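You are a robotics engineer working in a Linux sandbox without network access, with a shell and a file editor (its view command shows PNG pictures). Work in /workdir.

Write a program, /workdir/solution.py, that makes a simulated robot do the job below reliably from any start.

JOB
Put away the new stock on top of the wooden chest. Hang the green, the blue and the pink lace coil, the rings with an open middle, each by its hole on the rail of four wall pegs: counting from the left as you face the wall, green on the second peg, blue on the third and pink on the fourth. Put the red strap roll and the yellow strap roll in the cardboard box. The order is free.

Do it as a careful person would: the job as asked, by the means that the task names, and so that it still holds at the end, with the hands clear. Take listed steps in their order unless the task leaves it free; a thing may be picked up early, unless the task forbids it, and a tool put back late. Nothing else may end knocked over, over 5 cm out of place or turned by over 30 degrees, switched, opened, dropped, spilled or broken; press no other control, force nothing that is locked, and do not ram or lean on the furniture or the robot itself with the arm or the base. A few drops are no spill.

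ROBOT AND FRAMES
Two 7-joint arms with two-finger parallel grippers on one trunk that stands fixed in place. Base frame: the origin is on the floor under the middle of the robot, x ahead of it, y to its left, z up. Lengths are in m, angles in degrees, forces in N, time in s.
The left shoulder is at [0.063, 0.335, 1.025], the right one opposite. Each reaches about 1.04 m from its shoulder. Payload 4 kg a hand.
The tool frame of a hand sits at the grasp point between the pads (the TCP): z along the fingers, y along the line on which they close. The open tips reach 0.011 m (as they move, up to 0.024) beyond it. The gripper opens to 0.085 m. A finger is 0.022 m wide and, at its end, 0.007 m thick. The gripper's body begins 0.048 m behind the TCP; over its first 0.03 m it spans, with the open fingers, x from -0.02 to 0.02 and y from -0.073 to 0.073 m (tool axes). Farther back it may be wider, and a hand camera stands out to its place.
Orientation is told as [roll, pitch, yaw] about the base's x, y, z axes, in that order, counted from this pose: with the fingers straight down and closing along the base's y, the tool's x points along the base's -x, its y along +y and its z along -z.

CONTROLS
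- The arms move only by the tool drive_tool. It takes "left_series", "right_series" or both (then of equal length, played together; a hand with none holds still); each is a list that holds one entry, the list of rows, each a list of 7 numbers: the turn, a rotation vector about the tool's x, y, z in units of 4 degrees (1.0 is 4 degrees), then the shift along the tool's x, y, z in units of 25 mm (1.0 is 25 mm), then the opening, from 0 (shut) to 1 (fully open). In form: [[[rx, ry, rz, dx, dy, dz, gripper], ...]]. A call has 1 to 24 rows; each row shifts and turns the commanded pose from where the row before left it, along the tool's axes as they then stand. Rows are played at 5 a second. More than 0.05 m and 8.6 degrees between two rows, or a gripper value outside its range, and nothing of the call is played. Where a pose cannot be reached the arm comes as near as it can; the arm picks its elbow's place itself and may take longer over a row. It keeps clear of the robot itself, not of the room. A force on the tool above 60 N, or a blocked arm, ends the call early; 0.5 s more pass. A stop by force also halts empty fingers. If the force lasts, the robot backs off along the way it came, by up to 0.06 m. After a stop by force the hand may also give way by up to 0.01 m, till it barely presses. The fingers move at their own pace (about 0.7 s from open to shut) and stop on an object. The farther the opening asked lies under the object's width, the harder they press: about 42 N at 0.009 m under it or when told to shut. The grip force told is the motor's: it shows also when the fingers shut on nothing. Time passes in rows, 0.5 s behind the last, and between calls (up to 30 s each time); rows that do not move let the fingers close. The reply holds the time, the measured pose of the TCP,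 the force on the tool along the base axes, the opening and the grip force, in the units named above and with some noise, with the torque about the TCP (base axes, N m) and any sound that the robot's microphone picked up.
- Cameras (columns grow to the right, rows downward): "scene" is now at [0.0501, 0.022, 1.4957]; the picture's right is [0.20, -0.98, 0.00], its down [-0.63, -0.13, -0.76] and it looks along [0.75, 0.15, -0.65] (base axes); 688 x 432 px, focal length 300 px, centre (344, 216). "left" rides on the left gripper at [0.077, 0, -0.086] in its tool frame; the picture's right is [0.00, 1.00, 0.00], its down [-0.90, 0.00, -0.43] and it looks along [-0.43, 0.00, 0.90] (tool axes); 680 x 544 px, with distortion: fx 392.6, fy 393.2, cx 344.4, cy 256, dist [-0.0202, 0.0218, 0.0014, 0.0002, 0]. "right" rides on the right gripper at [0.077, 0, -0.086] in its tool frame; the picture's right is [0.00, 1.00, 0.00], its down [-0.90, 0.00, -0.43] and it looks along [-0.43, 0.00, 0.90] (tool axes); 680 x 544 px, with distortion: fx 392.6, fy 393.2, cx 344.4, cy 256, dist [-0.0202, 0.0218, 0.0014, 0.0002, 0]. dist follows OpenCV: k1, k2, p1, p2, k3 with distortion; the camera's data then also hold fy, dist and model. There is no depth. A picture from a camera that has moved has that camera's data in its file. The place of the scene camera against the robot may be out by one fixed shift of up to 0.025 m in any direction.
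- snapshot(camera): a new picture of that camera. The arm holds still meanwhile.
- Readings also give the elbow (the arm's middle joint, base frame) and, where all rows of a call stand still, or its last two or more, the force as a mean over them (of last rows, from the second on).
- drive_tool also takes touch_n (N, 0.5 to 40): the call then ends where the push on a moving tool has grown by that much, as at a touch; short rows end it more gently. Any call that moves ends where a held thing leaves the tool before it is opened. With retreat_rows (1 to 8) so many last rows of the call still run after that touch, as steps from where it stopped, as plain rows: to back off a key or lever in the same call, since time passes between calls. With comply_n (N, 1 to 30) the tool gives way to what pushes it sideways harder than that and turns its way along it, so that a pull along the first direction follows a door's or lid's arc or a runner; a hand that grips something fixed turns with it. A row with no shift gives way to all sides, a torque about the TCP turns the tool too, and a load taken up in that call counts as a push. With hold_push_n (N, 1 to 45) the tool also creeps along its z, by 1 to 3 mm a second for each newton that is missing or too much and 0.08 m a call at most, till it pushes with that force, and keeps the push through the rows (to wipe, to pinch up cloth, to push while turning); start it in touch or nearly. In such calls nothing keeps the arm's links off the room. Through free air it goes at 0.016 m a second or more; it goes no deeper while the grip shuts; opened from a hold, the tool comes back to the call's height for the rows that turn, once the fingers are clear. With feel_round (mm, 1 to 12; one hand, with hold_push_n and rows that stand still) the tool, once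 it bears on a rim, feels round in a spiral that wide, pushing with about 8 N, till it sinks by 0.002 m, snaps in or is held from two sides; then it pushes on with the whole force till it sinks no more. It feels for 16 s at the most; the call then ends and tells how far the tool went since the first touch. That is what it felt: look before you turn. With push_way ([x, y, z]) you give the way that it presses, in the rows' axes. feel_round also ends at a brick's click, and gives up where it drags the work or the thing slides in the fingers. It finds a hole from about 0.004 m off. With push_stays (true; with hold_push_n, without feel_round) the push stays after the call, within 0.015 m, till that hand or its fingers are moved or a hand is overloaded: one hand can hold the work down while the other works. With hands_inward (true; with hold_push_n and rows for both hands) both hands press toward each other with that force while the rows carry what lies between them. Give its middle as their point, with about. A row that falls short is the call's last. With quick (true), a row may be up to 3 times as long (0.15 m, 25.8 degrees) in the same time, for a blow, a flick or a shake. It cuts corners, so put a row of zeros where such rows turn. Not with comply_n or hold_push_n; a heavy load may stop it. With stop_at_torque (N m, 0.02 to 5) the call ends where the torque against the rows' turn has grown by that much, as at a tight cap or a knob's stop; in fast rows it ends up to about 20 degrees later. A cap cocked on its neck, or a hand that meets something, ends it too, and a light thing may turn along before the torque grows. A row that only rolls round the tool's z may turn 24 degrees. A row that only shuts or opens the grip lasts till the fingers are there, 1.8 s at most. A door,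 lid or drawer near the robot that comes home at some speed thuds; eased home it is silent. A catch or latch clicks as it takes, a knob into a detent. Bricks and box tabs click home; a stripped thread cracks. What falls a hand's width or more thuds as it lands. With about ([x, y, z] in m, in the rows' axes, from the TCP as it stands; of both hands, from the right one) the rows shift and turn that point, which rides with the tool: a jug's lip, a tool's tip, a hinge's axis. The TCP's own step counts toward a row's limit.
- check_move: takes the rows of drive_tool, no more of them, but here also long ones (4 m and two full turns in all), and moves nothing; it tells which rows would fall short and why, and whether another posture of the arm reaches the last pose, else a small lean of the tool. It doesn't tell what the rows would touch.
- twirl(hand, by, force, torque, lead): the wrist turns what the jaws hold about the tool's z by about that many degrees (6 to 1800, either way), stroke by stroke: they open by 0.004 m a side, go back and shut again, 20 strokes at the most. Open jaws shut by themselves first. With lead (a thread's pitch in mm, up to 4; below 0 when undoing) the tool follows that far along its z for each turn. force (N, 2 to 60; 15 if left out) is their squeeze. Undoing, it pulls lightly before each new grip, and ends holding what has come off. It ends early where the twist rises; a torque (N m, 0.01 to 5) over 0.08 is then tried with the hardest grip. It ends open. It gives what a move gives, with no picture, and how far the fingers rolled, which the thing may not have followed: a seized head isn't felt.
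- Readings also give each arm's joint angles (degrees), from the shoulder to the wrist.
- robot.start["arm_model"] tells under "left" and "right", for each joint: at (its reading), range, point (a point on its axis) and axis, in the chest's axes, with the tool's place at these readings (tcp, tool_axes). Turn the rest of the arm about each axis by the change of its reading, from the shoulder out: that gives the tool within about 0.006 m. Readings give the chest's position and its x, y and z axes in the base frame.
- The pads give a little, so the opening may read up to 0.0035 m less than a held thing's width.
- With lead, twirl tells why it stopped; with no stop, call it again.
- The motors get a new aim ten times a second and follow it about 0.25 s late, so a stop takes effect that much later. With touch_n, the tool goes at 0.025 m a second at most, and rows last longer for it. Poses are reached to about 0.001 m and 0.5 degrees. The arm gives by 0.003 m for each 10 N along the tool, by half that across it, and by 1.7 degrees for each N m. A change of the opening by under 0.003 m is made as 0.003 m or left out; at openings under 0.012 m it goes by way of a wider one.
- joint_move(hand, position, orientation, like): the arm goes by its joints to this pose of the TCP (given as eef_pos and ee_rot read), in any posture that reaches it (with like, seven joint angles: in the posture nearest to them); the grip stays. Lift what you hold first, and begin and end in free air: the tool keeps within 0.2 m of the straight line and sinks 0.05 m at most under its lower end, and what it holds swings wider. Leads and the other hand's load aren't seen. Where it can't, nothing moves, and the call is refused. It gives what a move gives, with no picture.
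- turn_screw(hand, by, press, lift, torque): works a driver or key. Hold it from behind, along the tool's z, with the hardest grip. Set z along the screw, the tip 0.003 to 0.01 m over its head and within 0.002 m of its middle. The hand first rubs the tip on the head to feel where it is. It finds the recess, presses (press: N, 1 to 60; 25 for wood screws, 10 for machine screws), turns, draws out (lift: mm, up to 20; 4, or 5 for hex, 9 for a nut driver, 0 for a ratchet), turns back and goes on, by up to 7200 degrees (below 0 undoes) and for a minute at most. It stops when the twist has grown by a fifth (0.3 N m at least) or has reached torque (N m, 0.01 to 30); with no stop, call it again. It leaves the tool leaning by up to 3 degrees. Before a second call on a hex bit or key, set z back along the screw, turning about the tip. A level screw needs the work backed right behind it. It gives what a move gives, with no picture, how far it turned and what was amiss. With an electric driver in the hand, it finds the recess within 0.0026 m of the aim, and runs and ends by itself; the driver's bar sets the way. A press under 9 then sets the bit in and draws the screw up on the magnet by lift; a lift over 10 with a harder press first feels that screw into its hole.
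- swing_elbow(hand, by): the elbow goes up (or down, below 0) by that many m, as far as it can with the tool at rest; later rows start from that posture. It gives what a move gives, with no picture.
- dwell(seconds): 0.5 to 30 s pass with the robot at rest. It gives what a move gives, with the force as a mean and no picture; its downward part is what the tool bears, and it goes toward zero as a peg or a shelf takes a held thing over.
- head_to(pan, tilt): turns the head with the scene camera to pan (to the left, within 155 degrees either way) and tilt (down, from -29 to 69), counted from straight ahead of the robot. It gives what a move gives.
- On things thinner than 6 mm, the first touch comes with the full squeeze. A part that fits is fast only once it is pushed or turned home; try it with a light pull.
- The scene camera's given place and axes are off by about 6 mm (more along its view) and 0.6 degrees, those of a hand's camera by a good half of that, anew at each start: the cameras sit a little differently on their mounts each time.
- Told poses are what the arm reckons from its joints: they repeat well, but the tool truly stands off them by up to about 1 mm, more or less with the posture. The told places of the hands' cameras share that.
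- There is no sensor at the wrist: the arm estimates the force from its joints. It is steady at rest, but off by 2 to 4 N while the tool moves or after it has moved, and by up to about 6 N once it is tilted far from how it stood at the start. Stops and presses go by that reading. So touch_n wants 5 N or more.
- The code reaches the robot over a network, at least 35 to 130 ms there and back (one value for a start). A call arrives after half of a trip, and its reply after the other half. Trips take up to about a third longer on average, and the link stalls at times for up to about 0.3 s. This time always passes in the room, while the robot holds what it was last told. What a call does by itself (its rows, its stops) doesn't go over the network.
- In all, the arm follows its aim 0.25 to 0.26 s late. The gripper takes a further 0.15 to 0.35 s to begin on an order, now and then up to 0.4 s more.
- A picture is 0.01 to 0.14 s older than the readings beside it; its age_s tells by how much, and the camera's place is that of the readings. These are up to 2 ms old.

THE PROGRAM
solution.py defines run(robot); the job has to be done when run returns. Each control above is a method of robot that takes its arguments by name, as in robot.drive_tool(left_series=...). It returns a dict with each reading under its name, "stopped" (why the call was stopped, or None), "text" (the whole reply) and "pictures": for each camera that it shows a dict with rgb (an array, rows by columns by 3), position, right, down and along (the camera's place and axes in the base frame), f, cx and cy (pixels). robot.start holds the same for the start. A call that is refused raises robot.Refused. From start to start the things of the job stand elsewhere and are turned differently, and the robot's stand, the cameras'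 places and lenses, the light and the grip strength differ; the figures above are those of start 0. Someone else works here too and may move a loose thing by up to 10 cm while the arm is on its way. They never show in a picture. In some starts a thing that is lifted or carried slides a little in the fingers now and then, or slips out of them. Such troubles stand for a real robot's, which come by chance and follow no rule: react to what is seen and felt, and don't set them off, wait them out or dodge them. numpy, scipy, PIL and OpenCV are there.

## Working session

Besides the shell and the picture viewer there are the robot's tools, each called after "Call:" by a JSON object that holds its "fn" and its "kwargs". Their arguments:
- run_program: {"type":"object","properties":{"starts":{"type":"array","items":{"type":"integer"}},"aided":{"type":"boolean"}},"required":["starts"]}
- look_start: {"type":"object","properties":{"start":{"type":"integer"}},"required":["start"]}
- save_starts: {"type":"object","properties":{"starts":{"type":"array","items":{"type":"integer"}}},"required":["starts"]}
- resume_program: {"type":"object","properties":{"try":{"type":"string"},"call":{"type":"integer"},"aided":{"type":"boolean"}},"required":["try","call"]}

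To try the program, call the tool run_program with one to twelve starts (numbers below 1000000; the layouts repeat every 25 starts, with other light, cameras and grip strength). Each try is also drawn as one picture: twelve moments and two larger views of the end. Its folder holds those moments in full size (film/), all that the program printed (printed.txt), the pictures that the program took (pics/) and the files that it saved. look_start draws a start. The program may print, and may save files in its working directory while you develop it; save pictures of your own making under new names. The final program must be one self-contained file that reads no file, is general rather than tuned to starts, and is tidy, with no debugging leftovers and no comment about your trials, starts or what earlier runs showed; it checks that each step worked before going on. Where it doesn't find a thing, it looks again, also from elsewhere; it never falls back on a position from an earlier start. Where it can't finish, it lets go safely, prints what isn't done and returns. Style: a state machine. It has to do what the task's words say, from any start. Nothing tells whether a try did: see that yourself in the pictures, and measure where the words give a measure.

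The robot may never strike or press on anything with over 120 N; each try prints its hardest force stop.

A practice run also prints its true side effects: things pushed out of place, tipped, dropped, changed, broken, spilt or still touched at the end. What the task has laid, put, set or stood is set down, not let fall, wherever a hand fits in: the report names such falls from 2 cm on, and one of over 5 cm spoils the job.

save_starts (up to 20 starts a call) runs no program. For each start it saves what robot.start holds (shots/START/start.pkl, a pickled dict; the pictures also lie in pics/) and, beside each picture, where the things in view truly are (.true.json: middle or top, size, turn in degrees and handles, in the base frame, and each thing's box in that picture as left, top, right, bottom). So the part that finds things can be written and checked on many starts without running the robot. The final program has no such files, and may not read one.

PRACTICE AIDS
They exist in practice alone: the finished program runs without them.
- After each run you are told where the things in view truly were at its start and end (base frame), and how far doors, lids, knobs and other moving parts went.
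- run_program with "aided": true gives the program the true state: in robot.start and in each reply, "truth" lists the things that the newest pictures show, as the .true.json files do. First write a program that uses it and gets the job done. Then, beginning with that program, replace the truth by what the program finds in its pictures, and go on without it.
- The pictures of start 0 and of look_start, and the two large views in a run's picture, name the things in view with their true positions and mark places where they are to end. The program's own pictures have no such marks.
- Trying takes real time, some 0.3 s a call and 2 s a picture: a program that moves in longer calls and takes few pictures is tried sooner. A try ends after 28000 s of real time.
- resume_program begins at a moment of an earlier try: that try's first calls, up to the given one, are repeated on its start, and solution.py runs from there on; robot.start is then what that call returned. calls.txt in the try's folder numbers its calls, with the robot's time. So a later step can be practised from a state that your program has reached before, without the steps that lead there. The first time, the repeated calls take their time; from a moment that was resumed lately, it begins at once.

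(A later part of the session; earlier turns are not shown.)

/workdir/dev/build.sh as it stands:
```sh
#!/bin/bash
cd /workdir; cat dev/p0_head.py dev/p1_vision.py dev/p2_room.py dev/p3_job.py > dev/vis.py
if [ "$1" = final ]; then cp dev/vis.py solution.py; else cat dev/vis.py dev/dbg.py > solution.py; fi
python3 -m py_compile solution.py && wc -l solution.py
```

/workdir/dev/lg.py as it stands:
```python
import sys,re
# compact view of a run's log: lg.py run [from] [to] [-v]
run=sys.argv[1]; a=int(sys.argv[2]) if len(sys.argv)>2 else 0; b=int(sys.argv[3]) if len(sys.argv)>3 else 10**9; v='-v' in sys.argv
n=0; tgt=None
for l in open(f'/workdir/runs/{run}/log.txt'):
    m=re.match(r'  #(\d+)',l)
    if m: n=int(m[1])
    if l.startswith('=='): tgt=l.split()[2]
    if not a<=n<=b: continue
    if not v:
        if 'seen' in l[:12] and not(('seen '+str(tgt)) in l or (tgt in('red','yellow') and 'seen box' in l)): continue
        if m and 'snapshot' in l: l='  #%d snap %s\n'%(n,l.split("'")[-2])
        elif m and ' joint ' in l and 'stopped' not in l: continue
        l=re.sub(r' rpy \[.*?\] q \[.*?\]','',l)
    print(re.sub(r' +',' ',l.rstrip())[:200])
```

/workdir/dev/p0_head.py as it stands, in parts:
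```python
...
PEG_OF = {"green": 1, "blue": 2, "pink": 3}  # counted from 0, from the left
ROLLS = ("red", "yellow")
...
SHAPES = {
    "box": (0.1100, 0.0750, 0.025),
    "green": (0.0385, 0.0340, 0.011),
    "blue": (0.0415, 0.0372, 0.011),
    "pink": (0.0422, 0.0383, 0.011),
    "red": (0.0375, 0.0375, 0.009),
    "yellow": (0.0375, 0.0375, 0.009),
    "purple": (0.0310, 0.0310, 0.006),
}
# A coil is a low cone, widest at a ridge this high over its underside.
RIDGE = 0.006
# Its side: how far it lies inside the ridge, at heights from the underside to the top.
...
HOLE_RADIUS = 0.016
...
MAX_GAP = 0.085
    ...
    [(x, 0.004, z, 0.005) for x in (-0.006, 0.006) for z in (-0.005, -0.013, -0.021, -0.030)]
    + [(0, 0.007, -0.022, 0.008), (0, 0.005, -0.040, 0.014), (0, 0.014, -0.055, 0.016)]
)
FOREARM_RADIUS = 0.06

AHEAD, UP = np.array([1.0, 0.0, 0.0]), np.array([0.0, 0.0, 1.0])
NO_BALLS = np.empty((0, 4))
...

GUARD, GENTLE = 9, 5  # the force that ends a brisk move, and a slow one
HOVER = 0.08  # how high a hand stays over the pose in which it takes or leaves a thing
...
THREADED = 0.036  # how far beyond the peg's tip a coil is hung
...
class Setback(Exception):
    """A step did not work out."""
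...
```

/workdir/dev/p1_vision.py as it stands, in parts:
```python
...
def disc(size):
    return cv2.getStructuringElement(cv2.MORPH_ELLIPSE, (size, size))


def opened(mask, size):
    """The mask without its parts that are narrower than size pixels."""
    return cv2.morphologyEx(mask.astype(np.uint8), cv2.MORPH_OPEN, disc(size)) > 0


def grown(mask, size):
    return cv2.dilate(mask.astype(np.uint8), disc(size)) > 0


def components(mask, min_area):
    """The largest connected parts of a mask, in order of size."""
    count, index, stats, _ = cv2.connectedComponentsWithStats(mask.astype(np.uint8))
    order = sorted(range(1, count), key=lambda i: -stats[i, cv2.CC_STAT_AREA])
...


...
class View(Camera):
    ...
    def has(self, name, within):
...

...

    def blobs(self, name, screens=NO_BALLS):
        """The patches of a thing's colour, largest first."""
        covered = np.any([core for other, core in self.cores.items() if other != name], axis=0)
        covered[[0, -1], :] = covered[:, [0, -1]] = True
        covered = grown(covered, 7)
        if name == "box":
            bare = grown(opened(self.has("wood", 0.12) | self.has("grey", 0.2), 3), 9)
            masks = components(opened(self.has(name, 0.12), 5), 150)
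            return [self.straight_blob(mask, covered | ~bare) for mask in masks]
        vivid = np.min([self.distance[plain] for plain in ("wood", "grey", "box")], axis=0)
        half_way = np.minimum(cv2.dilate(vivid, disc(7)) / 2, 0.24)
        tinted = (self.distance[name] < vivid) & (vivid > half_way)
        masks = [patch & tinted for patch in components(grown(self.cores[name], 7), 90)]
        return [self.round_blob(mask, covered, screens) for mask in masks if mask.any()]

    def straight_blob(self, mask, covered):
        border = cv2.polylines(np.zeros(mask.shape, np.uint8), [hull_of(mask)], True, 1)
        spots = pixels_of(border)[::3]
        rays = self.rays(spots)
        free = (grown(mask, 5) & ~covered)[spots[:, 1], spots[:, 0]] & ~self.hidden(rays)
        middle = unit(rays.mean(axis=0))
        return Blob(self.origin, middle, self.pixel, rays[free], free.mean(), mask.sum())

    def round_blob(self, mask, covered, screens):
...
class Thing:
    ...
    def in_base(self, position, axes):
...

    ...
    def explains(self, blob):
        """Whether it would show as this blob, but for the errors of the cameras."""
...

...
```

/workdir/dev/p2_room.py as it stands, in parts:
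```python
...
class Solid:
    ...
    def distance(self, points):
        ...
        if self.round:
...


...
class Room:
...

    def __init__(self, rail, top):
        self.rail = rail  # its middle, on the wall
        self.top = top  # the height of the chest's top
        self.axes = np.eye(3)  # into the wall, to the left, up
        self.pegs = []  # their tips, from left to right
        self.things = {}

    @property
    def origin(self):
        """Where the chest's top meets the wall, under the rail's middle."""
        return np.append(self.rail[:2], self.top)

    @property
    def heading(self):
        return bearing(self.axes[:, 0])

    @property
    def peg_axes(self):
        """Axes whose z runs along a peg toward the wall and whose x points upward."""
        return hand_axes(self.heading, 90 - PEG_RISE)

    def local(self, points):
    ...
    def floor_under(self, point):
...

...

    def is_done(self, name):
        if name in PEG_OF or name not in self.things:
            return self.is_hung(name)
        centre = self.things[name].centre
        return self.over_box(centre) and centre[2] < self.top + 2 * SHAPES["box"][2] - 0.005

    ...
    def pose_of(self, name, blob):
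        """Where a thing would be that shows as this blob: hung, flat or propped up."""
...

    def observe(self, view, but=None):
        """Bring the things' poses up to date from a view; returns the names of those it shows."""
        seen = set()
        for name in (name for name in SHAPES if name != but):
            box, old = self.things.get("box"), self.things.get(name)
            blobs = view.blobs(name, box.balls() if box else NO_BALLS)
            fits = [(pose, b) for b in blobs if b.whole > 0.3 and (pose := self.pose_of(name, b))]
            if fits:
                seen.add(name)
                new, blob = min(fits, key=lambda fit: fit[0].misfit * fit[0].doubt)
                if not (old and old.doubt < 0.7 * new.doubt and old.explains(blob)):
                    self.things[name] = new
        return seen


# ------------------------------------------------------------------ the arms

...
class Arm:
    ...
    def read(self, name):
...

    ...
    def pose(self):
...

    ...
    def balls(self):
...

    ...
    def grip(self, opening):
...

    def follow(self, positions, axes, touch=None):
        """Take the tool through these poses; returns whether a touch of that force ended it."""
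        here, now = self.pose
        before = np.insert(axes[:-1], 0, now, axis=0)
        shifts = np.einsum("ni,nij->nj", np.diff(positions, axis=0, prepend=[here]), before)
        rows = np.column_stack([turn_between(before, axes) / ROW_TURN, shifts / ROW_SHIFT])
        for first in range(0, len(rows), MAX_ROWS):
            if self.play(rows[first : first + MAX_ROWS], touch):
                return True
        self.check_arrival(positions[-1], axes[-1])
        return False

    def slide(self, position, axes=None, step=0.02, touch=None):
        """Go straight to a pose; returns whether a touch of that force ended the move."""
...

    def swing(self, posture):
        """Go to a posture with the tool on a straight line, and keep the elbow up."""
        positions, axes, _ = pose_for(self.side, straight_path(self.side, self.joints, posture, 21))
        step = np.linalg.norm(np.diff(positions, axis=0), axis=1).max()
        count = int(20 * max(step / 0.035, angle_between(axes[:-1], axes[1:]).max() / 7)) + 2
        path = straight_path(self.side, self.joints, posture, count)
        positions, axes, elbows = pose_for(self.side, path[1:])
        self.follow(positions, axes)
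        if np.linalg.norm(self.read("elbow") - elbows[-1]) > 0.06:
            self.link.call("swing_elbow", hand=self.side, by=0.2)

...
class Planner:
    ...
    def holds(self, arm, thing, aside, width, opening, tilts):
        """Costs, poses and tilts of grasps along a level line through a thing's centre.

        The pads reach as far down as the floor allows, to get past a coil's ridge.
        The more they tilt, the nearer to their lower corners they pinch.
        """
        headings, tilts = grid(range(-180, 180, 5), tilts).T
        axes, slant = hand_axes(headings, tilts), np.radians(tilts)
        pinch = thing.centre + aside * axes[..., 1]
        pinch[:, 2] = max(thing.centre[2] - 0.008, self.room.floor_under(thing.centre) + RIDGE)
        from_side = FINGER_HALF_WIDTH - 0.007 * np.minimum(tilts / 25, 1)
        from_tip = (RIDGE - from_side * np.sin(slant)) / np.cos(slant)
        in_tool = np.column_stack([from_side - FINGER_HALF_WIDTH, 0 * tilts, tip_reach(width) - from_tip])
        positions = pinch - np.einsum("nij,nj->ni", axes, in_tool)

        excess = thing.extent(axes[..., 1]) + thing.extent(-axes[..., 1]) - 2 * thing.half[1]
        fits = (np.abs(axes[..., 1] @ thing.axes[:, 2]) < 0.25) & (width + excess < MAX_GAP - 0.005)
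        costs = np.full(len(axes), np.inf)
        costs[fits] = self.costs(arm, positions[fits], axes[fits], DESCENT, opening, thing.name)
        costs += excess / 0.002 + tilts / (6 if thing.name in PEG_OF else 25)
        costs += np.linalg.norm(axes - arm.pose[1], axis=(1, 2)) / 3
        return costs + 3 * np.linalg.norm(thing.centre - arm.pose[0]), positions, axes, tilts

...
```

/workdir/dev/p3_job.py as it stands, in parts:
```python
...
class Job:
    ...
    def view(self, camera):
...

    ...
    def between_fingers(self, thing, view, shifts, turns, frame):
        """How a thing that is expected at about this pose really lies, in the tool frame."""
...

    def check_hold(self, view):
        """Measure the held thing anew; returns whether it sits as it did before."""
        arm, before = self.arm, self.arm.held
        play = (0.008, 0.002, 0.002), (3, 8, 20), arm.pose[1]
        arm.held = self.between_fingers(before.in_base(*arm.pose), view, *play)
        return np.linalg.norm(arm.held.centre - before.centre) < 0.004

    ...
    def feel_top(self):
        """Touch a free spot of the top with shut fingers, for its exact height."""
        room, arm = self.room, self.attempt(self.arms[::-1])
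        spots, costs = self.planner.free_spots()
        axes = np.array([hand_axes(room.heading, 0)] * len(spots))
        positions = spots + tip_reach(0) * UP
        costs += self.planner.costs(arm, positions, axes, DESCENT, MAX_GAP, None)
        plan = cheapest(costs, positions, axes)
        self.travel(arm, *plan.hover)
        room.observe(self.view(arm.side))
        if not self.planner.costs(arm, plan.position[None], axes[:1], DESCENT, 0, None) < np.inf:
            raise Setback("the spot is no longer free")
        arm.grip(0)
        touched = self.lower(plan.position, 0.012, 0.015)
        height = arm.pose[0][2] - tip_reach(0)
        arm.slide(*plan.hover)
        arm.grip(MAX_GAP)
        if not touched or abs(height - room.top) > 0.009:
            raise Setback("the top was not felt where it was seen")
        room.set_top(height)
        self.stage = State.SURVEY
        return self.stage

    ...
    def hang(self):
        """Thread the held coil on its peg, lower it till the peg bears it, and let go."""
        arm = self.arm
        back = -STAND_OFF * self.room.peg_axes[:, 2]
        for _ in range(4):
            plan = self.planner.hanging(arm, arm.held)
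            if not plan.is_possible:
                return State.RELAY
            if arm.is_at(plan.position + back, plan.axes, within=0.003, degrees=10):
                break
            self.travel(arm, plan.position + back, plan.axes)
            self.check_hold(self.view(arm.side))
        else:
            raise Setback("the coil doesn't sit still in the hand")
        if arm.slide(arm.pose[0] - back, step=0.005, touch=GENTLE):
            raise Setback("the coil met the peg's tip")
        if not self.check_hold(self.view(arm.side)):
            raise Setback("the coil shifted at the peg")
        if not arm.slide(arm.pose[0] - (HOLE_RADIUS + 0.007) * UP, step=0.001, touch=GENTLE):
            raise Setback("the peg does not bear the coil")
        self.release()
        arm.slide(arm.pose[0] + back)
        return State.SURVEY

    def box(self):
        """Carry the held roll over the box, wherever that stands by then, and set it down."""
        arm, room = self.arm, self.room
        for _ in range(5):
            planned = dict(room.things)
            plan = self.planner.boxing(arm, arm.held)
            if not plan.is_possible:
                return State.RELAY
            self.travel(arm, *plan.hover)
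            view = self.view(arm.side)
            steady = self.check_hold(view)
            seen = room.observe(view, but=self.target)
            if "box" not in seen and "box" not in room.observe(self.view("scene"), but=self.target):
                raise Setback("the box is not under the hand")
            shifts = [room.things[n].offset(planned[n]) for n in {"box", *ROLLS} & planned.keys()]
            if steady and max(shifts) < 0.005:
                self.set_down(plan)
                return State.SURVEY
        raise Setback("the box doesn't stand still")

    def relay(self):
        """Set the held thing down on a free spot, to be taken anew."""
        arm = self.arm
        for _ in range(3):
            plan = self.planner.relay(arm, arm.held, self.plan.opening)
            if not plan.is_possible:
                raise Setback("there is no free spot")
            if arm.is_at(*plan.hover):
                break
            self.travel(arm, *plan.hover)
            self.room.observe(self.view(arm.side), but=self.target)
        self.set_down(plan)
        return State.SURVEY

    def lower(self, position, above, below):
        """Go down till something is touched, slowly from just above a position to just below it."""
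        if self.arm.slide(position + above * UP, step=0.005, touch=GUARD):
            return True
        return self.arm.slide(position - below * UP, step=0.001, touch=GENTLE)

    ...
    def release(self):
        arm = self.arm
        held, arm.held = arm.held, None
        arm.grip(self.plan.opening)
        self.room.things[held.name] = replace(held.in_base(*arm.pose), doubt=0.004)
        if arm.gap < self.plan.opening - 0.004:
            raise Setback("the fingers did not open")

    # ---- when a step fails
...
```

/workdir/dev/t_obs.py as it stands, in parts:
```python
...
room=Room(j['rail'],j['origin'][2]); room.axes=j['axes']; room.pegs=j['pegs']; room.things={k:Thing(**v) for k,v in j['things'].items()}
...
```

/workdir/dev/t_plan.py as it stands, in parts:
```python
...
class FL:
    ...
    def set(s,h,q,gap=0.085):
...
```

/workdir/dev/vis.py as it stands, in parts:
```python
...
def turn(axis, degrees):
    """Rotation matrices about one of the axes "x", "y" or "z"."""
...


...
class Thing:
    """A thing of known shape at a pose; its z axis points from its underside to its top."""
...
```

View /tmp/m.png

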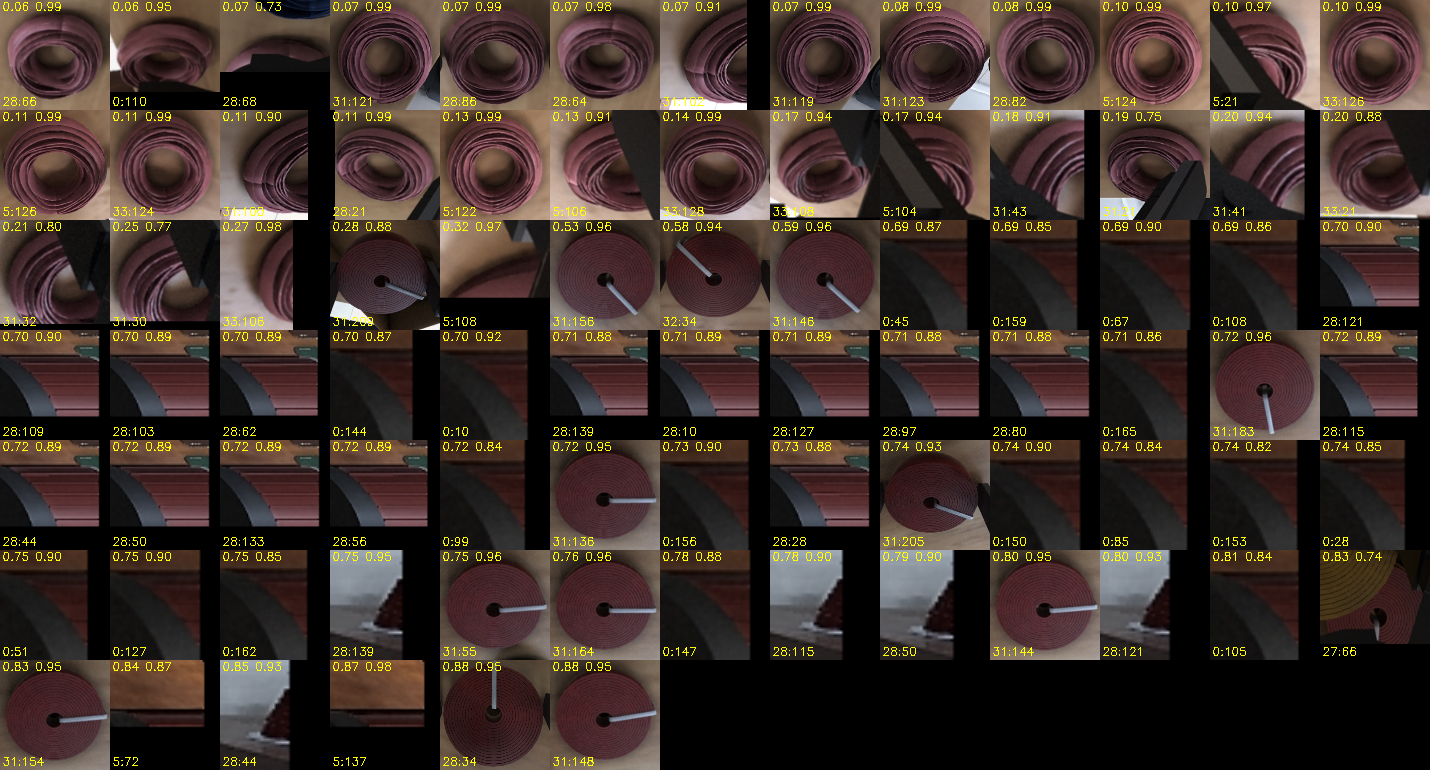

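```bash
cd /workdir; for r in runs/016_* runs/013_*; do echo $r; grep -A14 "== FEEL_TOP" $r/log.txt | grep -E "as was asked|room " | sed -E 's/rpy.*F /F /' | cut -c1-110; done; python3 dev/lg.py 016_start27 18 32; grep -h "as was asked" runs/016_*/log.txt | sed -E 's/rpy.*F /F /' | cut -c1-120 | head -50
```

```text
runs/016_start1
  #25 53.5 drive r p [0.6404, -0.0208, 0.8888] F [0.7, -0.6, 0.9] gap 0.0 stopped in row 9 (right hand): the f
   room [0.9004 0.0098 0.8646] 0.09873671431240895 [ 0.7935  0.2504  1.1584  0.7927  0.0895  1.1584  0.7932 -0
runs/016_start27
  #24 54.7 drive r p [0.66, -0.0179, 0.893] F [-0.8, 1.1, 0.5] gap 0.0 stopped in row 6 (right hand): the forc
   room [0.9497 0.0116 0.8575] 0.1497230028296599 [ 0.8429  0.2516  1.1599  0.8415  0.0912  1.1599  0.8421 -0.
  #35 77.9 drive l p [0.5681, 0.2511, 0.8845] F [-1.2, -0.9, 2.2] gap 0.0 stopped in row 12 (left hand): the f
   room [0.9497 0.0116 0.8603] 0.1497230028296599 [ 0.8429  0.2516  1.1599  0.8415  0.0912  1.1599  0.8421 -0.
runs/016_start28
  #24 55.9 drive r p [0.6829, -0.2589, 0.8832] F [-0.2, -0.9, 1.6] gap 0.0 stopped in row 14 (right hand): the
   room [1.0023 0.0108 0.859 ] 0.08849639406317068 [ 0.8956  0.2522  1.1588  0.8943  0.0908  1.1588  0.895  -0
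runs/016_start31
  #24 55.1 drive r p [0.5988, -0.3401, 0.8844] F [-0.8, -1.9, 1.1] gap 0.0 stopped in row 16 (right hand): the
   room [ 0.9505 -0.0429  0.8602] -0.382229443116529 [ 0.8456  0.1988  1.1593  0.8433  0.038   1.1593  0.8427 
runs/016_start32
  #24 54.2 drive r p [0.6288, 0.0101, 0.8837] F [0.5, 0.2, 1.6] gap 0.0 stopped in row 20 (right hand): the fo
   room [0.9482 0.0095 0.8595] -0.08123016735683564 [ 0.8417  0.2482  1.1631  0.8411  0.0892  1.1631  0.841  -
runs/016_start33
  #24 53.6 drive r p [0.667, -0.0987, 0.8846] F [-0.8, 0.0, 1.1] gap 0.0 stopped in row 17 (right hand): the f
   room [ 0.898  -0.038   0.8604] 0.25024143057171955 [ 0.7905  0.1999  1.1615  0.7901  0.0415  1.1615  0.791 
runs/013_start0
  #24 56.1 drive r p [0.6563, -0.3414, 0.884] F [-1.7, -1.8, 0.5] gap 0.0 stopped in row 16 (right hand): the 
   room [ 1.0018 -0.0375  0.8598] 0.6158830974298155 [ 0.8929  0.2023  1.1605  0.8935  0.0424  1.1598  0.8948 
runs/013_start5
  #24 54.4 drive r p [0.6925, -0.08, 0.8837] F [0.4, -0.9, 1.8] gap 0.0 stopped in row 18 (right hand): the fo
   room [0.9515 0.0107 0.8595] 0.030634473345955364 [ 0.8449  0.2509  1.1612  0.8438  0.0908  1.1613  0.8442 -
 #18 41.8 drive r p [0.641, -0.0317, 1.3503] F [-2.3, 3.9, -2.0] gap 0.0851
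 #19 snap right
 room [0.9497 0.0116 0.8575] 0.1497230028296599 [ 0.8429 0.2516 1.1599 0.8415 0.0912 1.1599 0.8421 -0.0684 1.1599 0.8441 -0.229 1.1599] {'left': array([ 0.0014, 0.0011, -0.0003]), 'right': array([ 0.0
== FEEL_TOP None call 19
 #20 45.8 drive r p [0.6604, -0.0186, 0.9606] F [-0.1, 0.5, -0.3] gap 0.0851
 #21 snap right
 #22 49.3 drive r p [0.6606, -0.0187, 0.9611] F [-0.2, 0.5, -0.4] gap 0.0
 #23 52.7 drive r p [0.6597, -0.0185, 0.8942] F [-0.8, 0.6, -0.4] gap 0.0
 #24 54.7 drive r p [0.66, -0.0179, 0.893] F [-0.8, 1.1, 0.5] gap 0.0 stopped in row 6 (right hand): the force on the tool changed by as much as was asked; the commanded pose now lies on the row's lin
 #25 56.1 drive r p [0.6589, -0.0195, 0.9618] F [-0.9, 0.8, -0.8] gap 0.0
 #26 58.1 drive r p [0.659, -0.0195, 0.9621] F [-0.9, 0.7, -0.8] gap 0.0848
!! SETBACK FEEL_TOP the top was not felt where it was seen
 room [0.9497 0.0116 0.8575] 0.1497230028296599 [ 0.8429 0.2516 1.1599 0.8415 0.0912 1.1599 0.8421 -0.0684 1.1599 0.8441 -0.229 1.1599] {'left': array([ 0.0014, 0.0011, -0.0003]), 'right': array([ 0.0
== RECOVER None call 26
 #27 59.4 drive r p [0.659, -0.0196, 0.9621] F [-0.8, 0.6, -0.8] gap 0.0848
 #28 60.6 drive r p [0.659, -0.0196, 0.9621] F [-0.9, 0.7, -0.9] gap 0.0848
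== FEEL_TOP None call 28
 #29 64.1 drive r p [0.3313, -0.3306, 1.1003] F [-0.1, 1.2, 0.1] gap 0.0848
 #30 65.0 swing r p [0.3314, -0.3304, 1.1] F [-0.7, 1.1, 0.2] gap 0.0848
 #31 68.2 drive l p [0.5686, 0.2512, 0.9625] F [-0.4, 0.7, 1.2] gap 0.0851
 #32 snap left
  #25 53.5 drive r p [0.6404, -0.0208, 0.8888] F [0.7, -0.6, 0.9] gap 0.0 stopped in row 9 (right hand): the force on th
  #42 91.0 drive l p [0.5699, 0.3361, 0.8888] F [0.2, -1.0, 2.0] gap 0.0744 stopped in row 14 (left hand): the force on 
  #60 128.1 drive l p [0.6535, 0.3619, 0.8869] F [0.1, -1.8, 0.5] gap 0.0744 stopped in row 13 (left hand): the force on
  #93 190.1 drive l p [0.814, 0.089, 1.1439] F [-1.6, -0.8, 2.3] gap 0.0644 stopped in row 18 (left hand): the force on 
  #113 233.8 drive r p [0.815, -0.0702, 1.1508] F [1.0, -3.6, 2.9] gap 0.0673 stopped in row 11 (right hand): the force 
  #24 54.7 drive r p [0.66, -0.0179, 0.893] F [-0.8, 1.1, 0.5] gap 0.0 stopped in row 6 (right hand): the force on the t
  #35 77.9 drive l p [0.5681, 0.2511, 0.8845] F [-1.2, -0.9, 2.2] gap 0.0 stopped in row 12 (left hand): the force on th
  #52 116.8 drive l p [0.7464, 0.2494, 0.8836] F [1.6, 0.2, 2.0] gap 0.0744 stopped in row 13 (left hand): the force on 
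  #69 154.5 drive l p [0.8378, 0.2485, 0.8838] F [1.0, 0.5, 1.8] gap 0.0739 stopped in row 12 (left hand): the force on 
  #89 197.0 drive l p [0.8717, 0.0902, 1.1495] F [2.7, -0.4, 3.9] gap 0.0688 stopped in row 15 (left hand): the force on
  #107 237.6 drive r p [0.8732, -0.0671, 1.1471] F [-2.5, 3.1, 0.9] gap 0.0752 stopped in row 13 (right hand): the force
  #124 274.6 drive r p [0.8726, -0.2263, 1.1437] F [-1.3, 3.2, 0.7] gap 0.076 stopped in row 20 (right hand): the force 
  #24 55.9 drive r p [0.6829, -0.2589, 0.8832] F [-0.2, -0.9, 1.6] gap 0.0 stopped in row 14 (right hand): the force on 
  #40 89.7 drive l p [0.7843, 0.3493, 0.8828] F [-0.3, 1.4, 2.4] gap 0.0744 stopped in row 12 (left hand): the force on 
  #76 168.3 drive r p [0.9258, -0.0712, 1.1469] F [-0.3, -2.1, 4.5] gap 0.0736 stopped in row 14 (right hand): the force
  #93 205.8 drive r p [0.928, -0.2306, 1.1437] F [-0.3, -2.1, 3.9] gap 0.076 stopped in row 18 (right hand): the force o
  #24 55.1 drive r p [0.5988, -0.3401, 0.8844] F [-0.8, -1.9, 1.1] gap 0.0 stopped in row 16 (right hand): the force on 
  #73 159.3 drive r p [0.6146, 0.2271, 0.8902] F [-0.6, 0.6, 1.2] gap 0.0745 stopped in row 10 (right hand): the force o
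  #93 203.1 drive l p [0.8718, 0.0403, 1.1416] F [3.6, 0.0, 1.3] gap 0.068 stopped in row 19 (left hand): the force on t
  #112 241.8 drive r p [0.874, -0.1224, 1.1483] F [-4.0, 0.9, 1.6] gap 0.0753 stopped in row 10 (right hand): the force 
  #130 278.7 drive r p [0.8722, -0.2828, 1.1509] F [-3.3, 0.5, 1.8] gap 0.0748 stopped in row 15 (right hand): the force
  #177 378.0 drive l p [0.5963, -0.0688, 0.878] F [2.3, -1.0, 0.1] gap 0.0748 stopped in row 13 (left hand): the force o
  #195 414.5 drive l p [0.6286, 0.0215, 0.8845] F [4.0, -0.2, 1.2] gap 0.0753 stopped in row 12 (left hand): the force o
  #211 449.1 drive l p [0.666, 0.2973, 0.8814] F [-1.7, 0.7, -1.6] gap 0.0753 stopped in row 10 (left hand): the force o
  #24 54.2 drive r p [0.6288, 0.0101, 0.8837] F [0.5, 0.2, 1.6] gap 0.0 stopped in row 20 (right hand): the force on the
  #40 86.9 drive l p [0.735, 0.2504, 0.8811] F [-0.2, -0.2, 0.8] gap 0.0747 stopped in row 7 (left hand): the force on t
  #56 119.2 drive r p [0.6888, 0.0409, 0.8784] F [-0.3, 1.0, 2.2] gap 0.0752 stopped in row 13 (right hand): the force o
  #74 153.4 drive l p [0.7473, 0.3443, 0.8949] F [-1.1, -1.0, 2.0] gap 0.0731 stopped in row 6 (left hand): the force on
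  #92 192.7 drive l p [0.869, 0.0883, 1.1466] F [-2.0, 1.2, -0.2] gap 0.0683 stopped in row 20 (left hand): the force on
  #110 230.0 drive r p [0.8705, -0.0697, 1.1456] F [2.3, 0.0, 5.3] gap 0.0752 stopped in row 17 (right hand): the force 
  #127 265.2 drive r p [0.8746, -0.23, 1.144] F [1.2, -0.9, 5.1] gap 0.0764 stopped in row 18 (right hand): the force on
  #24 53.6 drive r p [0.667, -0.0987, 0.8846] F [-0.8, 0.0, 1.1] gap 0.0 stopped in row 17 (right hand): the force on th
  #41 87.3 drive l p [0.7384, 0.1182, 0.8826] F [1.1, 0.0, 0.8] gap 0.0749 stopped in row 12 (left hand): the force on t
  #58 122.7 drive r p [0.8119, 0.1532, 0.8842] F [-0.6, 1.3, -0.4] gap 0.0749 stopped in row 12 (right hand): the force 
  #76 164.4 drive l p [0.819, 0.041, 1.1474] F [3.0, 0.2, -0.2] gap 0.0675 stopped in row 16 (left hand): the force on t
  #99 214.8 drive r p [0.5906, -0.0017, 0.8831] F [0.6, 1.6, 2.0] gap 0.0694 stopped in row 8 (right hand): the force on
  #118 253.1 drive r p [0.8221, -0.1166, 1.1488] F [-0.4, 0.6, 1.1] gap 0.0752 stopped in row 16 (right hand): the force
  #135 288.9 drive r p [0.8205, -0.2784, 1.1468] F [-1.0, -1.0, 1.2] gap 0.0752 stopped in row 20 (right hand): the forc
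```

```bash
cd /workdir/dev; mkdir -p old/v4; cp p?_*.py old/v4/; python3 - <<'E'
import re
def sub(f,a,b):
    s=open(f).read(); assert s.count(a)==1,(f,a,s.count(a)); open(f,'w').write(s.replace(a,b))
# head
sub('p0_head.py','''    "green": (0.0385, 0.0340, 0.011),
    "blue": (0.0415, 0.0372, 0.011),
    "pink": (0.0422, 0.0383, 0.011),
    "red": (0.0375, 0.0375, 0.009),
    "yellow": (0.0375, 0.0375, 0.009),
''','''    "red": (0.0375, 0.0375, 0.009),
    "yellow": (0.0375, 0.0375, 0.009),
    "green": (0.0385, 0.0340, 0.011),
    "blue": (0.0415, 0.0372, 0.011),
    "pink": (0.0422, 0.0383, 0.011),
''')
sub('p0_head.py','''    + [(0, 0.007, -0.022, 0.008), (0, 0.005, -0.040, 0.014), (0, 0.014, -0.055, 0.016)]
''','''    + [(0, 0.007, -0.022, 0.008), (0, 0.005, -0.040, 0.014), (0, 0.014, -0.055, 0.016)]
    + [(x, y, z, 0.0075) for x in (-0.008, 0.008) for y, z in ((0.015, -0.044), (0.0257, -0.051))]
''')
sub('p0_head.py','GUARD, GENTLE = 9, 5  # the force that ends a brisk move, and a slow one','GUARD, GENTLE = 9, 7  # the force that ends a brisk move, and a slow one')
# vision
s=open('p1_vision.py').read()
a=s.index('    def blobs(self, name, screens=NO_BALLS):'); b=s.index('    def straight_blob(')
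s=s[:a]+'''    def covered(self, *names):
        """Where the frame, or a thing of another colour than these, may cut an outline short."""
        covered = np.any([core for name, core in self.cores.items() if name not in names], axis=0)
        covered[[0, -1], :] = covered[:, [0, -1]] = True
        return grown(covered, 7)

    def blobs(self, name, screens=NO_BALLS):
        """The patches that may be a thing, largest first."""
        if name == "box":
            bare = grown(opened(self.has("wood", 0.12) | self.has("grey", 0.2), 3), 9)
            masks = components(opened(self.has(name, 0.12), 5), 150)
            return [self.straight_blob(mask, self.covered() | ~bare) for mask in masks]
        blobs = self.round_blobs([name], screens)
        if name == "red":  # in a sheen, much of it passes for pink
            blobs += self.round_blobs(["red", "pink"], screens)
        return blobs

    def round_blobs(self, names, screens):
        """The patches of these colours that have a fair share of the first."""
        vivid = np.min([self.distance[plain] for plain in ("wood", "grey", "box")], axis=0)
        half_way = np.minimum(cv2.dilate(vivid, disc(7)) / 2, 0.24)
        tinted = np.any([self.distance[name] < vivid for name in names], 0) & (vivid > half_way)
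        core, covered = np.any([self.cores[name] for name in names], 0), self.covered(*names)
        masks = [patch & tinted for patch in components(grown(core, 7), 90)]
        masks = [mask for mask in masks if 3 * self.cores[names[0]][mask].sum() > core[mask].sum()]
        return [self.round_blob(mask, covered, screens) for mask in masks]

'''+s[b:]
open('p1_vision.py','w').write(s)
# room
s=open('p2_room.py').read()
a=s.index('    def observe(self, view, but=None):'); b=s.index('# ------------------------------------------------------------------ the arms')
s=s[:a]+'''    def observe(self, view, held=None):
        """Bring the things' poses up to date from a view; returns the names of those it shows."""
        seen, screens = set(), held.balls() if held else NO_BALLS
        for name in (name for name in SHAPES if not (held and held.name == name)):
            old, blobs = self.things.get(name), view.blobs(name, screens)
            fits = [(pose, b) for b in blobs if b.whole > 0.3 and (pose := self.pose_of(name, b))]
            if fits:
                seen.add(name)
                new, blob = min(fits, key=lambda fit: fit[0].misfit * fit[0].doubt)
                if not (old and old.doubt < 0.7 * new.doubt and old.explains(blob)):
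                    self.things[name] = new
                screens = np.concatenate([screens, new.balls()])
            elif old and name == "box":
                screens = np.concatenate([screens, old.balls()])
        return seen


'''+s[b:]
open('p2_room.py','w').write(s)
sub('p2_room.py','''    def is_done(self, name):''','''    def is_threaded(self, coil):
        """Whether the coil's peg goes through its hole."""
        *aside, depth = (coil.centre - self.pegs[PEG_OF[coil.name]]) @ self.peg_axes
        squareness = abs(coil.axes[:, 2] @ self.peg_axes[:, 2])
        return np.hypot(*aside) < HOLE_RADIUS and depth > THREADED / 2 and squareness > 0.85

    def is_done(self, name):''')
sub('p2_room.py','''    def follow(self, positions''','''    def open(self, opening):
        self.grip(opening)
        if self.gap < opening - 0.002:
            self.grip(0)
            raise Setback("the fingers have no room to open")

    def follow(self, positions''')
sub('p2_room.py','''    def swing(self, posture):''','''    def creep(self, position):
        """Go slowly toward a position; returns whether something stops the tool on the way.

        The force reading is rough, so a touch counts only when it recurs at the same place.
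        """
        last = np.inf
        while self.slide(position, step=0.001, touch=GENTLE):
            left = np.linalg.norm(position - self.pose[0])
            if left > last - 0.0015:
                return True
            last = left
        return False

    def swing(self, posture):''')
sub('p2_room.py','''    @property
    def park_pose(self):''','''    @property
    def load(self):
        """What the hand holds, in the base frame."""
        return self.held and self.held.in_base(*self.pose)

    @property
    def park_pose(self):''')
sub('p2_room.py','''        The pads reach as far down as the floor allows, to get past a coil's ridge.
        The more they tilt, the nearer to their lower corners they pinch.
''','''        On a coil the pads reach down to the floor, to get past its ridge; on a roll they stay
        higher, for room in the box. The more they tilt, the nearer to their corners they pinch.
''')
sub('p2_room.py','''self.room.floor_under(thing.centre) + RIDGE)
''','''self.room.floor_under(thing.centre) + RIDGE)
        pinch[:, 2] += 0.004 if thing.name in ROLLS else 0
''')
# job
sub('p3_job.py','''        play = (0.008, 0.002, 0.002), (3, 8, 20), arm.pose[1]
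        arm.held = self.between_fingers(before.in_base(*arm.pose), view, *play)''','''        play = (0.008, 0.002, 0.002), (3, 8, 20), arm.pose[1]
        arm.held = self.between_fingers(arm.load, view, *play)''')
sub('p3_job.py','''        if not self.check_hold(self.view(arm.side)):
            raise Setback("the coil shifted at the peg")
        if not arm.slide(arm.pose[0] - (HOLE_RADIUS + 0.007) * UP, step=0.001, touch=GENTLE):''','''        self.check_hold(self.view(arm.side))
        if not self.room.is_threaded(arm.load):
            raise Setback("the peg is not through the coil")
        if not arm.creep(arm.pose[0] - (HOLE_RADIUS + 0.009) * UP):''')
sub('p3_job.py','''            seen = room.observe(view, but=self.target)
            if "box" not in seen and "box" not in room.observe(self.view("scene"), but=self.target):''','''            seen = room.observe(view, arm.load)
            if "box" not in seen and "box" not in room.observe(self.view("scene"), arm.load):''')
sub('p3_job.py','self.room.observe(self.view(arm.side), but=self.target)','self.room.observe(self.view(arm.side), arm.load)')
sub('p3_job.py','return self.arm.slide(position - below * UP, step=0.001, touch=GENTLE)','return self.arm.creep(position - below * UP)')
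sub('p3_job.py','''        held, arm.held = arm.held, None
        arm.grip(self.plan.opening)
        self.room.things[held.name] = replace(held.in_base(*arm.pose), doubt=0.004)
        if arm.gap < self.plan.opening - 0.004:
            raise Setback("the fingers did not open")
''','''        arm.open(self.plan.opening)
        self.room.things[arm.held.name] = replace(arm.load, doubt=0.004)
        arm.held = None
''')
sub('p3_job.py','''        arm.grip(MAX_GAP)
        return self.stage if''','''        arm.open(MAX_GAP)
        return self.stage if''')
E
cd ..; dev/build.sh; python3 dev/t_plan.py | cut -c1-330
```

```text
1602 solution.py
0 4s red: L c6.6 h-20 t40 >c2.2 h-56 t40 @[-40 -25 -13] | yel: R c15.9 h15 t40 >RELAY c1.7 h30 t40 L c3.6 h-15 t30 >c0.4 h19 t30 @[ 50 -12 -13] | gre: L c3.4 h-85 t0 >c1.4 h0 t82 | blu: R c3.5 h75 t0 >c1.3 h0 t82 | pin: R c2.0 h5 t0 >c0.8 h0 t82
1 5s red: L c4.5 h-25 t30 >c1.1 h113 t30 @[-40  12 -13] | yel: L c7.9 h-25 t40 >c3.3 h53 t40 @[ 50  25 -13] | gre: L c2.7 h25 t0 >c0.7 h0 t82 | blu: R c3.0 h-10 t0 >c1.3 h0 t82 | pin: R c2.6 h60 t0 >c0.9 h0 t82
2 4s red: L c5.4 h-20 t30 >[via1]c1.9 h-29 t30 @[-60  12 -13] | yel: L c7.6 h-10 t30 >c2.4 h-29 t30 @[ 30  12 -13] | gre: L c2.5 h30 t0 >c0.8 h0 t82 | blu: R c3.3 h60 t0 >c1.4 h0 t82 | pin: R c2.2 h-5 t0 >c1.0 h0 t82
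3 4s red: L c7.3 h25 t30 >c3.7 h30 t30 @[-40  12 -13] | yel: R c15.8 h10 t40 >RELAY c1.3 h30 t40 L c6.5 h-15 t30 >c3.2 h-30 t30 @[ 40 -12 -13] | gre: L c2.5 h0 t0 >c1.1 h0 t82 | blu: R c4.2 h100 t0 >c1.7 h0 t82 | pin: R c3.2 h85 t0 >c1.0 h0 t82
4 5s red: L c3.9 h-5 t20 >[via1]c1.2 h-32 t20 @[-60  12 -13] | yel: L c6.1 h-20 t30 >c2.5 h-32 t30 @[ 30  12 -13] | gre: L c1.9 h-10 t0 >c0.7 h0 t82 | blu: R c3.3 h90 t0 >c1.3 h0 t82 | pin: R c2.1 h-15 t0 >c0.9 h0 t82
5 4s red: L c4.6 h-10 t30 >c0.7 h6 t30 @[-50 -12 -13] | yel: R c15.9 h15 t40 >RELAY c1.3 h30 t40 L c2.9 h-5 t10 >c0.9 h21 t10 @[ 30  12 -13] | gre: L c2.1 h-5 t0 >c0.8 h0 t82 | blu: R c2.9 h20 t0 >c1.4 h0 t82 | pin: R c2.4 h-30 t0 >c1.0 h0 t82
6 5s red: L c3.3 h-10 t20 >c0.4 h-73 t20 @[-40 -12 -13] | yel: R c12.1 h-25 t30 >c8.5 h17 t30 @[-40 -12   5] | gre: L c2.9 h30 t0 >c1.1 h0 t82 | blu: R c2.5 h0 t0 >c1.1 h0 t82 | pin: R c2.7 h-70 t0 >c0.8 h0 t82
7 6s red: L c2.6 h0 t10 >c0.7 h48 t10 @[-50  12 -13] | yel: R c15.8 h15 t40 >RELAY c0.7 h30 t40 L c2.3 h0 t10 >c0.4 h-42 t10 @[ 40   0 -13] | gre: L c2.8 h-80 t0 >c0.8 h0 t82 | blu: R c3.1 h50 t0 >c1.4 h0 t82 | pin: R c2.6 h50 t0 >c1.0 h0 t82
8 4s red: [via1]L c6.4 h-45 t30 >[via1]c2.7 h-21 t30 @[-50  12 -13][via1] | yel: R c6.5 h45 t30 >[via1]c2.1 h39 t30 @[ 30 -12 -13] | gre: L c2.5 h25 t0 >c1.0 h0 t82 | blu: R c3.2 h-60 t0 >c1.1 h0 t82 | pin: R c2.0 h20 t0 >c0.8 h0 t82
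9 4s red: L c4.1 h-10 t30 >c0.9 h-120 t30 @[-50 -12 -13] | yel: L c2.2 h0 t10 >c0.3 h-30 t10 @[ 40   0 -13] | gre: L c2.1 h0 t0 >c0.8 h0 t82 | blu: R c3.0 h5 t0 >c1.4 h0 t82 | pin: R c2.2 h-20 t0 >c1.0 h0 t82
10 3s red: L c6.9 h0 t30 >c4.2 h37 t30 @[-10  12 -13] | yel: L c11.7 h-15 t30 >c8.4 h22 t30 @[-10  12   5] | gre: L c2.5 h15 t0 >c1.1 h0 t82 | blu: R c3.2 h10 t0 >c1.7 h0 t82 | pin: R c2.6 h-30 t0 >c1.0 h0 t82
11 4s red: L c7.8 h-20 t40 >[via1]c3.9 h-20 t40 @[-60  25 -13] | yel: R c15.8 h15 t40 >RELAY c1.0 h30 t40 L c2.2 h0 t10 >c0.2 h-20 t10 @[ 30   0 -13] | gre: L c2.5 h-65 t0 >c0.8 h0 t82 | blu: R c3.7 h100 t0 >c1.4 h0 t82 | pin: R c2.8 h85 t0 >c1.0 h0 t82
```

```bash
cd /workdir/dev; cat t_obs.py; python3 t_obs.py 016_start31 134 166 red pink 2>&1 | cut -c1-200
```

```text
# replay Room.observe over a run's snapshots and compare with the logged truth
from replay import *; from vis import *; import time
np.set_printoptions(precision=3,suppress=True,linewidth=200)
run=sys.argv[1]; a,b=(int(x) for x in sys.argv[2:4]); only=sys.argv[4:]
C=contexts(run); jobs=sorted(glob.glob(f'/workdir/runs/{run}/job_*.pkl')); j=pickle.load(open([x for x in jobs if int(x[-7:-4])<=a][-1],'rb'))
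room=Room(j['rail'],j['origin'][2]); room.axes=j['axes']; room.pegs=j['pegs']; room.things={k:Thing(**v) for k,v in j['things'].items()}
n=0; tgt=None; held={}; TR={}
for l in open(f'/workdir/runs/{run}/log.txt'):
    m=re.match(r'  #(\d+)',l)
    if m: n=int(m[1])
    if l.startswith('=='): st,tgt=l.split()[1:3]
    if m: held[n]=(st,tgt)
    m=re.match(r' +seen (\w+) .*true (\[.*?\]) yaw (\d+) tilt (\w+)',l)
    if m: TR[n,m[1]]=m.groups()[1:]
for n,c in C.items():
    if not a<=n<=b: continue
    st,tgt=held[n]
    if st=='GRASP': room.things.pop(tgt,None); continue
    if st=='HANG': continue
    before=dict(room.things); t0=time.time(); v=view(c); seen=room.observe(v,but=tgt if st in('BOX','RELAY') else None)
    print('#%d %s %s %s %.1fs'%(n,c['cam'],st,tgt,time.time()-t0))
    for k in SHAPES:
        if k in seen and (not only or k in only):
            t=room.things[k]
            if before.get(k) is not t: print('    %s %s yaw %.0f lean %.0f mf %.1f dbt %.1f'%(k,t.centre,bearing(t.axes[:,0])%180,t.lean,t.misfit*1e3,t.doubt*1e3),TR.get((n,k),''))
Traceback (most recent call last):
  File "/workdir/dev/t_obs.py", line 20, in <module>
    before=dict(room.things); t0=time.time(); v=view(c); seen=room.observe(v,but=tgt if st in('BOX','RELAY') else None)
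                                                              ~~~~~~~~~~~~^^^^^^^^^^^^^^^^^^^^^^^^^^^^^^^^^^^^^^^^^^^^^
TypeError: Room.observe() got an unexpected keyword argument 'but'
```

```bash
cd /workdir/dev; python3 - <<'E'
s=open('t_obs.py').read()
s=s.replace("seen=room.observe(v,but=tgt if st in('BOX','RELAY') else None)","seen=room.observe(v,Thing(tgt,np.array([0,0,0.006]),np.eye(3)).in_base(c['arms'][c['cam']][0],c['arms'][c['cam']][1]@turn('y',-np.degrees(np.arctan2(c['arms'][c['cam']][1][2,0],-c['arms'][c['cam']][1][2,2])))) if st in('BOX','RELAY') and c['cam']!='scene' else None)")
open('t_obs.py','w').write(s)
E
python3 t_obs.py 016_start31 134 212 red pink 2>&1 | cut -c1-200
```

```text
#134 scene SURVEY pink 1.1s
    red [0.659 0.066 0.869] yaw 0 lean 0 mf 0.5 dbt 12.8 ('[0.65, 0.071, 0.869]', '90', '0')
#136 left AIM red 1.1s
    red [0.647 0.07  0.869] yaw 180 lean 0 mf 0.5 dbt 5.3 ('[0.65, 0.071, 0.869]', '90', '0')
#138 left AIM pink 0.7s
    red [0.648 0.07  0.869] yaw 0 lean 0 mf 0.5 dbt 3.6 ('[0.65, 0.071, 0.869]', '90', '0')
#142 scene SURVEY pink 1.1s
#144 left AIM red 1.2s
    red [0.648 0.07  0.869] yaw 0 lean 0 mf 0.7 dbt 3.9 ('[0.65, 0.071, 0.869]', '90', '0')
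#146 left AIM pink 1.5s
    red [0.649 0.068 0.869] yaw 0 lean 0 mf 0.7 dbt 3.9 ('[0.65, 0.071, 0.869]', '90', '0')
    pink [0.649 0.066 0.871] yaw 154 lean 0 mf 0.6 dbt 8.2 ('[0.65, 0.071, 0.869]', '90', '0')
#148 left AIM pink 1.2s
    red [0.648 0.07  0.868] yaw 0 lean 0 mf 0.7 dbt 3.9 ('[0.65, 0.071, 0.869]', '90', '0')
#152 scene SURVEY pink 1.7s
    pink [ 0.876 -0.283  1.149] yaw 100 lean 88 mf 0.4 dbt 18.1 ('[0.882, -0.279, 1.146]', '101', '88')
#154 left AIM red 1.2s
    red [0.648 0.07  0.868] yaw 0 lean 0 mf 0.7 dbt 3.9 ('[0.65, 0.071, 0.869]', '90', '0')
#156 left AIM pink 1.1s
    red [0.648 0.068 0.869] yaw 0 lean 0 mf 0.5 dbt 5.2 ('[0.65, 0.071, 0.869]', '90', '0')
#158 left AIM pink 0.8s
    red [0.648 0.071 0.868] yaw 0 lean 0 mf 0.5 dbt 3.5 ('[0.65, 0.071, 0.869]', '90', '0')
#162 scene SURVEY pink 1.0s
    pink [ 0.875 -0.283  1.15 ] yaw 105 lean 85 mf 0.4 dbt 18.1 ('[0.882, -0.279, 1.146]', '101', '88')
#164 left AIM red 1.0s
    red [0.647 0.07  0.869] yaw 180 lean 0 mf 0.5 dbt 5.0 ('[0.65, 0.071, 0.869]', '90', '0')
#167 left AIM red 1.1s
    red [0.65  0.07  0.869] yaw 0 lean 0 mf 0.2 dbt 3.0 ('[0.65, 0.071, 0.869]', '90', '0')
#175 left RELAY red 0.6s
#181 scene SURVEY red 1.0s
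    red [ 0.608 -0.076  0.869] yaw 0 lean 0 mf 0.5 dbt 12.3 ('[0.601, -0.071, 0.869]', '5', '0')
    pink [ 0.876 -0.283  1.149] yaw 101 lean 88 mf 0.3 dbt 17.9 ('[0.882, -0.279, 1.146]', '101', '88')
#183 left AIM red 1.5s
    red [ 0.599 -0.073  0.868] yaw 0 lean 0 mf 0.5 dbt 3.5 ('[0.601, -0.071, 0.869]', '5', '0')
    pink [ 0.624 -0.089  0.894] yaw 179 lean 90 mf 0.7 dbt 12.2 ('[0.601, -0.071, 0.869]', '5', '0')
#185 left AIM red 1.4s
    red [ 0.601 -0.071  0.869] yaw 180 lean 0 mf 0.3 dbt 3.1 ('[0.601, -0.071, 0.869]', '5', '0')
#187 left AIM red 1.3s
    red [ 0.601 -0.072  0.869] yaw 180 lean 0 mf 0.3 dbt 3.1 ('[0.601, -0.071, 0.869]', '5', '0')
#193 left RELAY red 0.6s
#199 scene SURVEY red 0.8s
    red [0.641 0.015 0.869] yaw 0 lean 0 mf 0.4 dbt 12.3 ('[0.633, 0.019, 0.869]', '40', '0')
    pink [ 0.875 -0.283  1.15 ] yaw 106 lean 84 mf 0.4 dbt 18.0 ('[0.882, -0.279, 1.146]', '101', '88')
#201 left AIM red 1.2s
    red [0.632 0.019 0.869] yaw 180 lean 0 mf 0.6 dbt 3.7 ('[0.633, 0.019, 0.869]', '40', '0')
#203 left AIM red 1.3s
    red [0.631 0.018 0.869] yaw 0 lean 0 mf 0.7 dbt 4.0 ('[0.633, 0.019, 0.869]', '40', '0')
#209 left BOX red 0.8s
```

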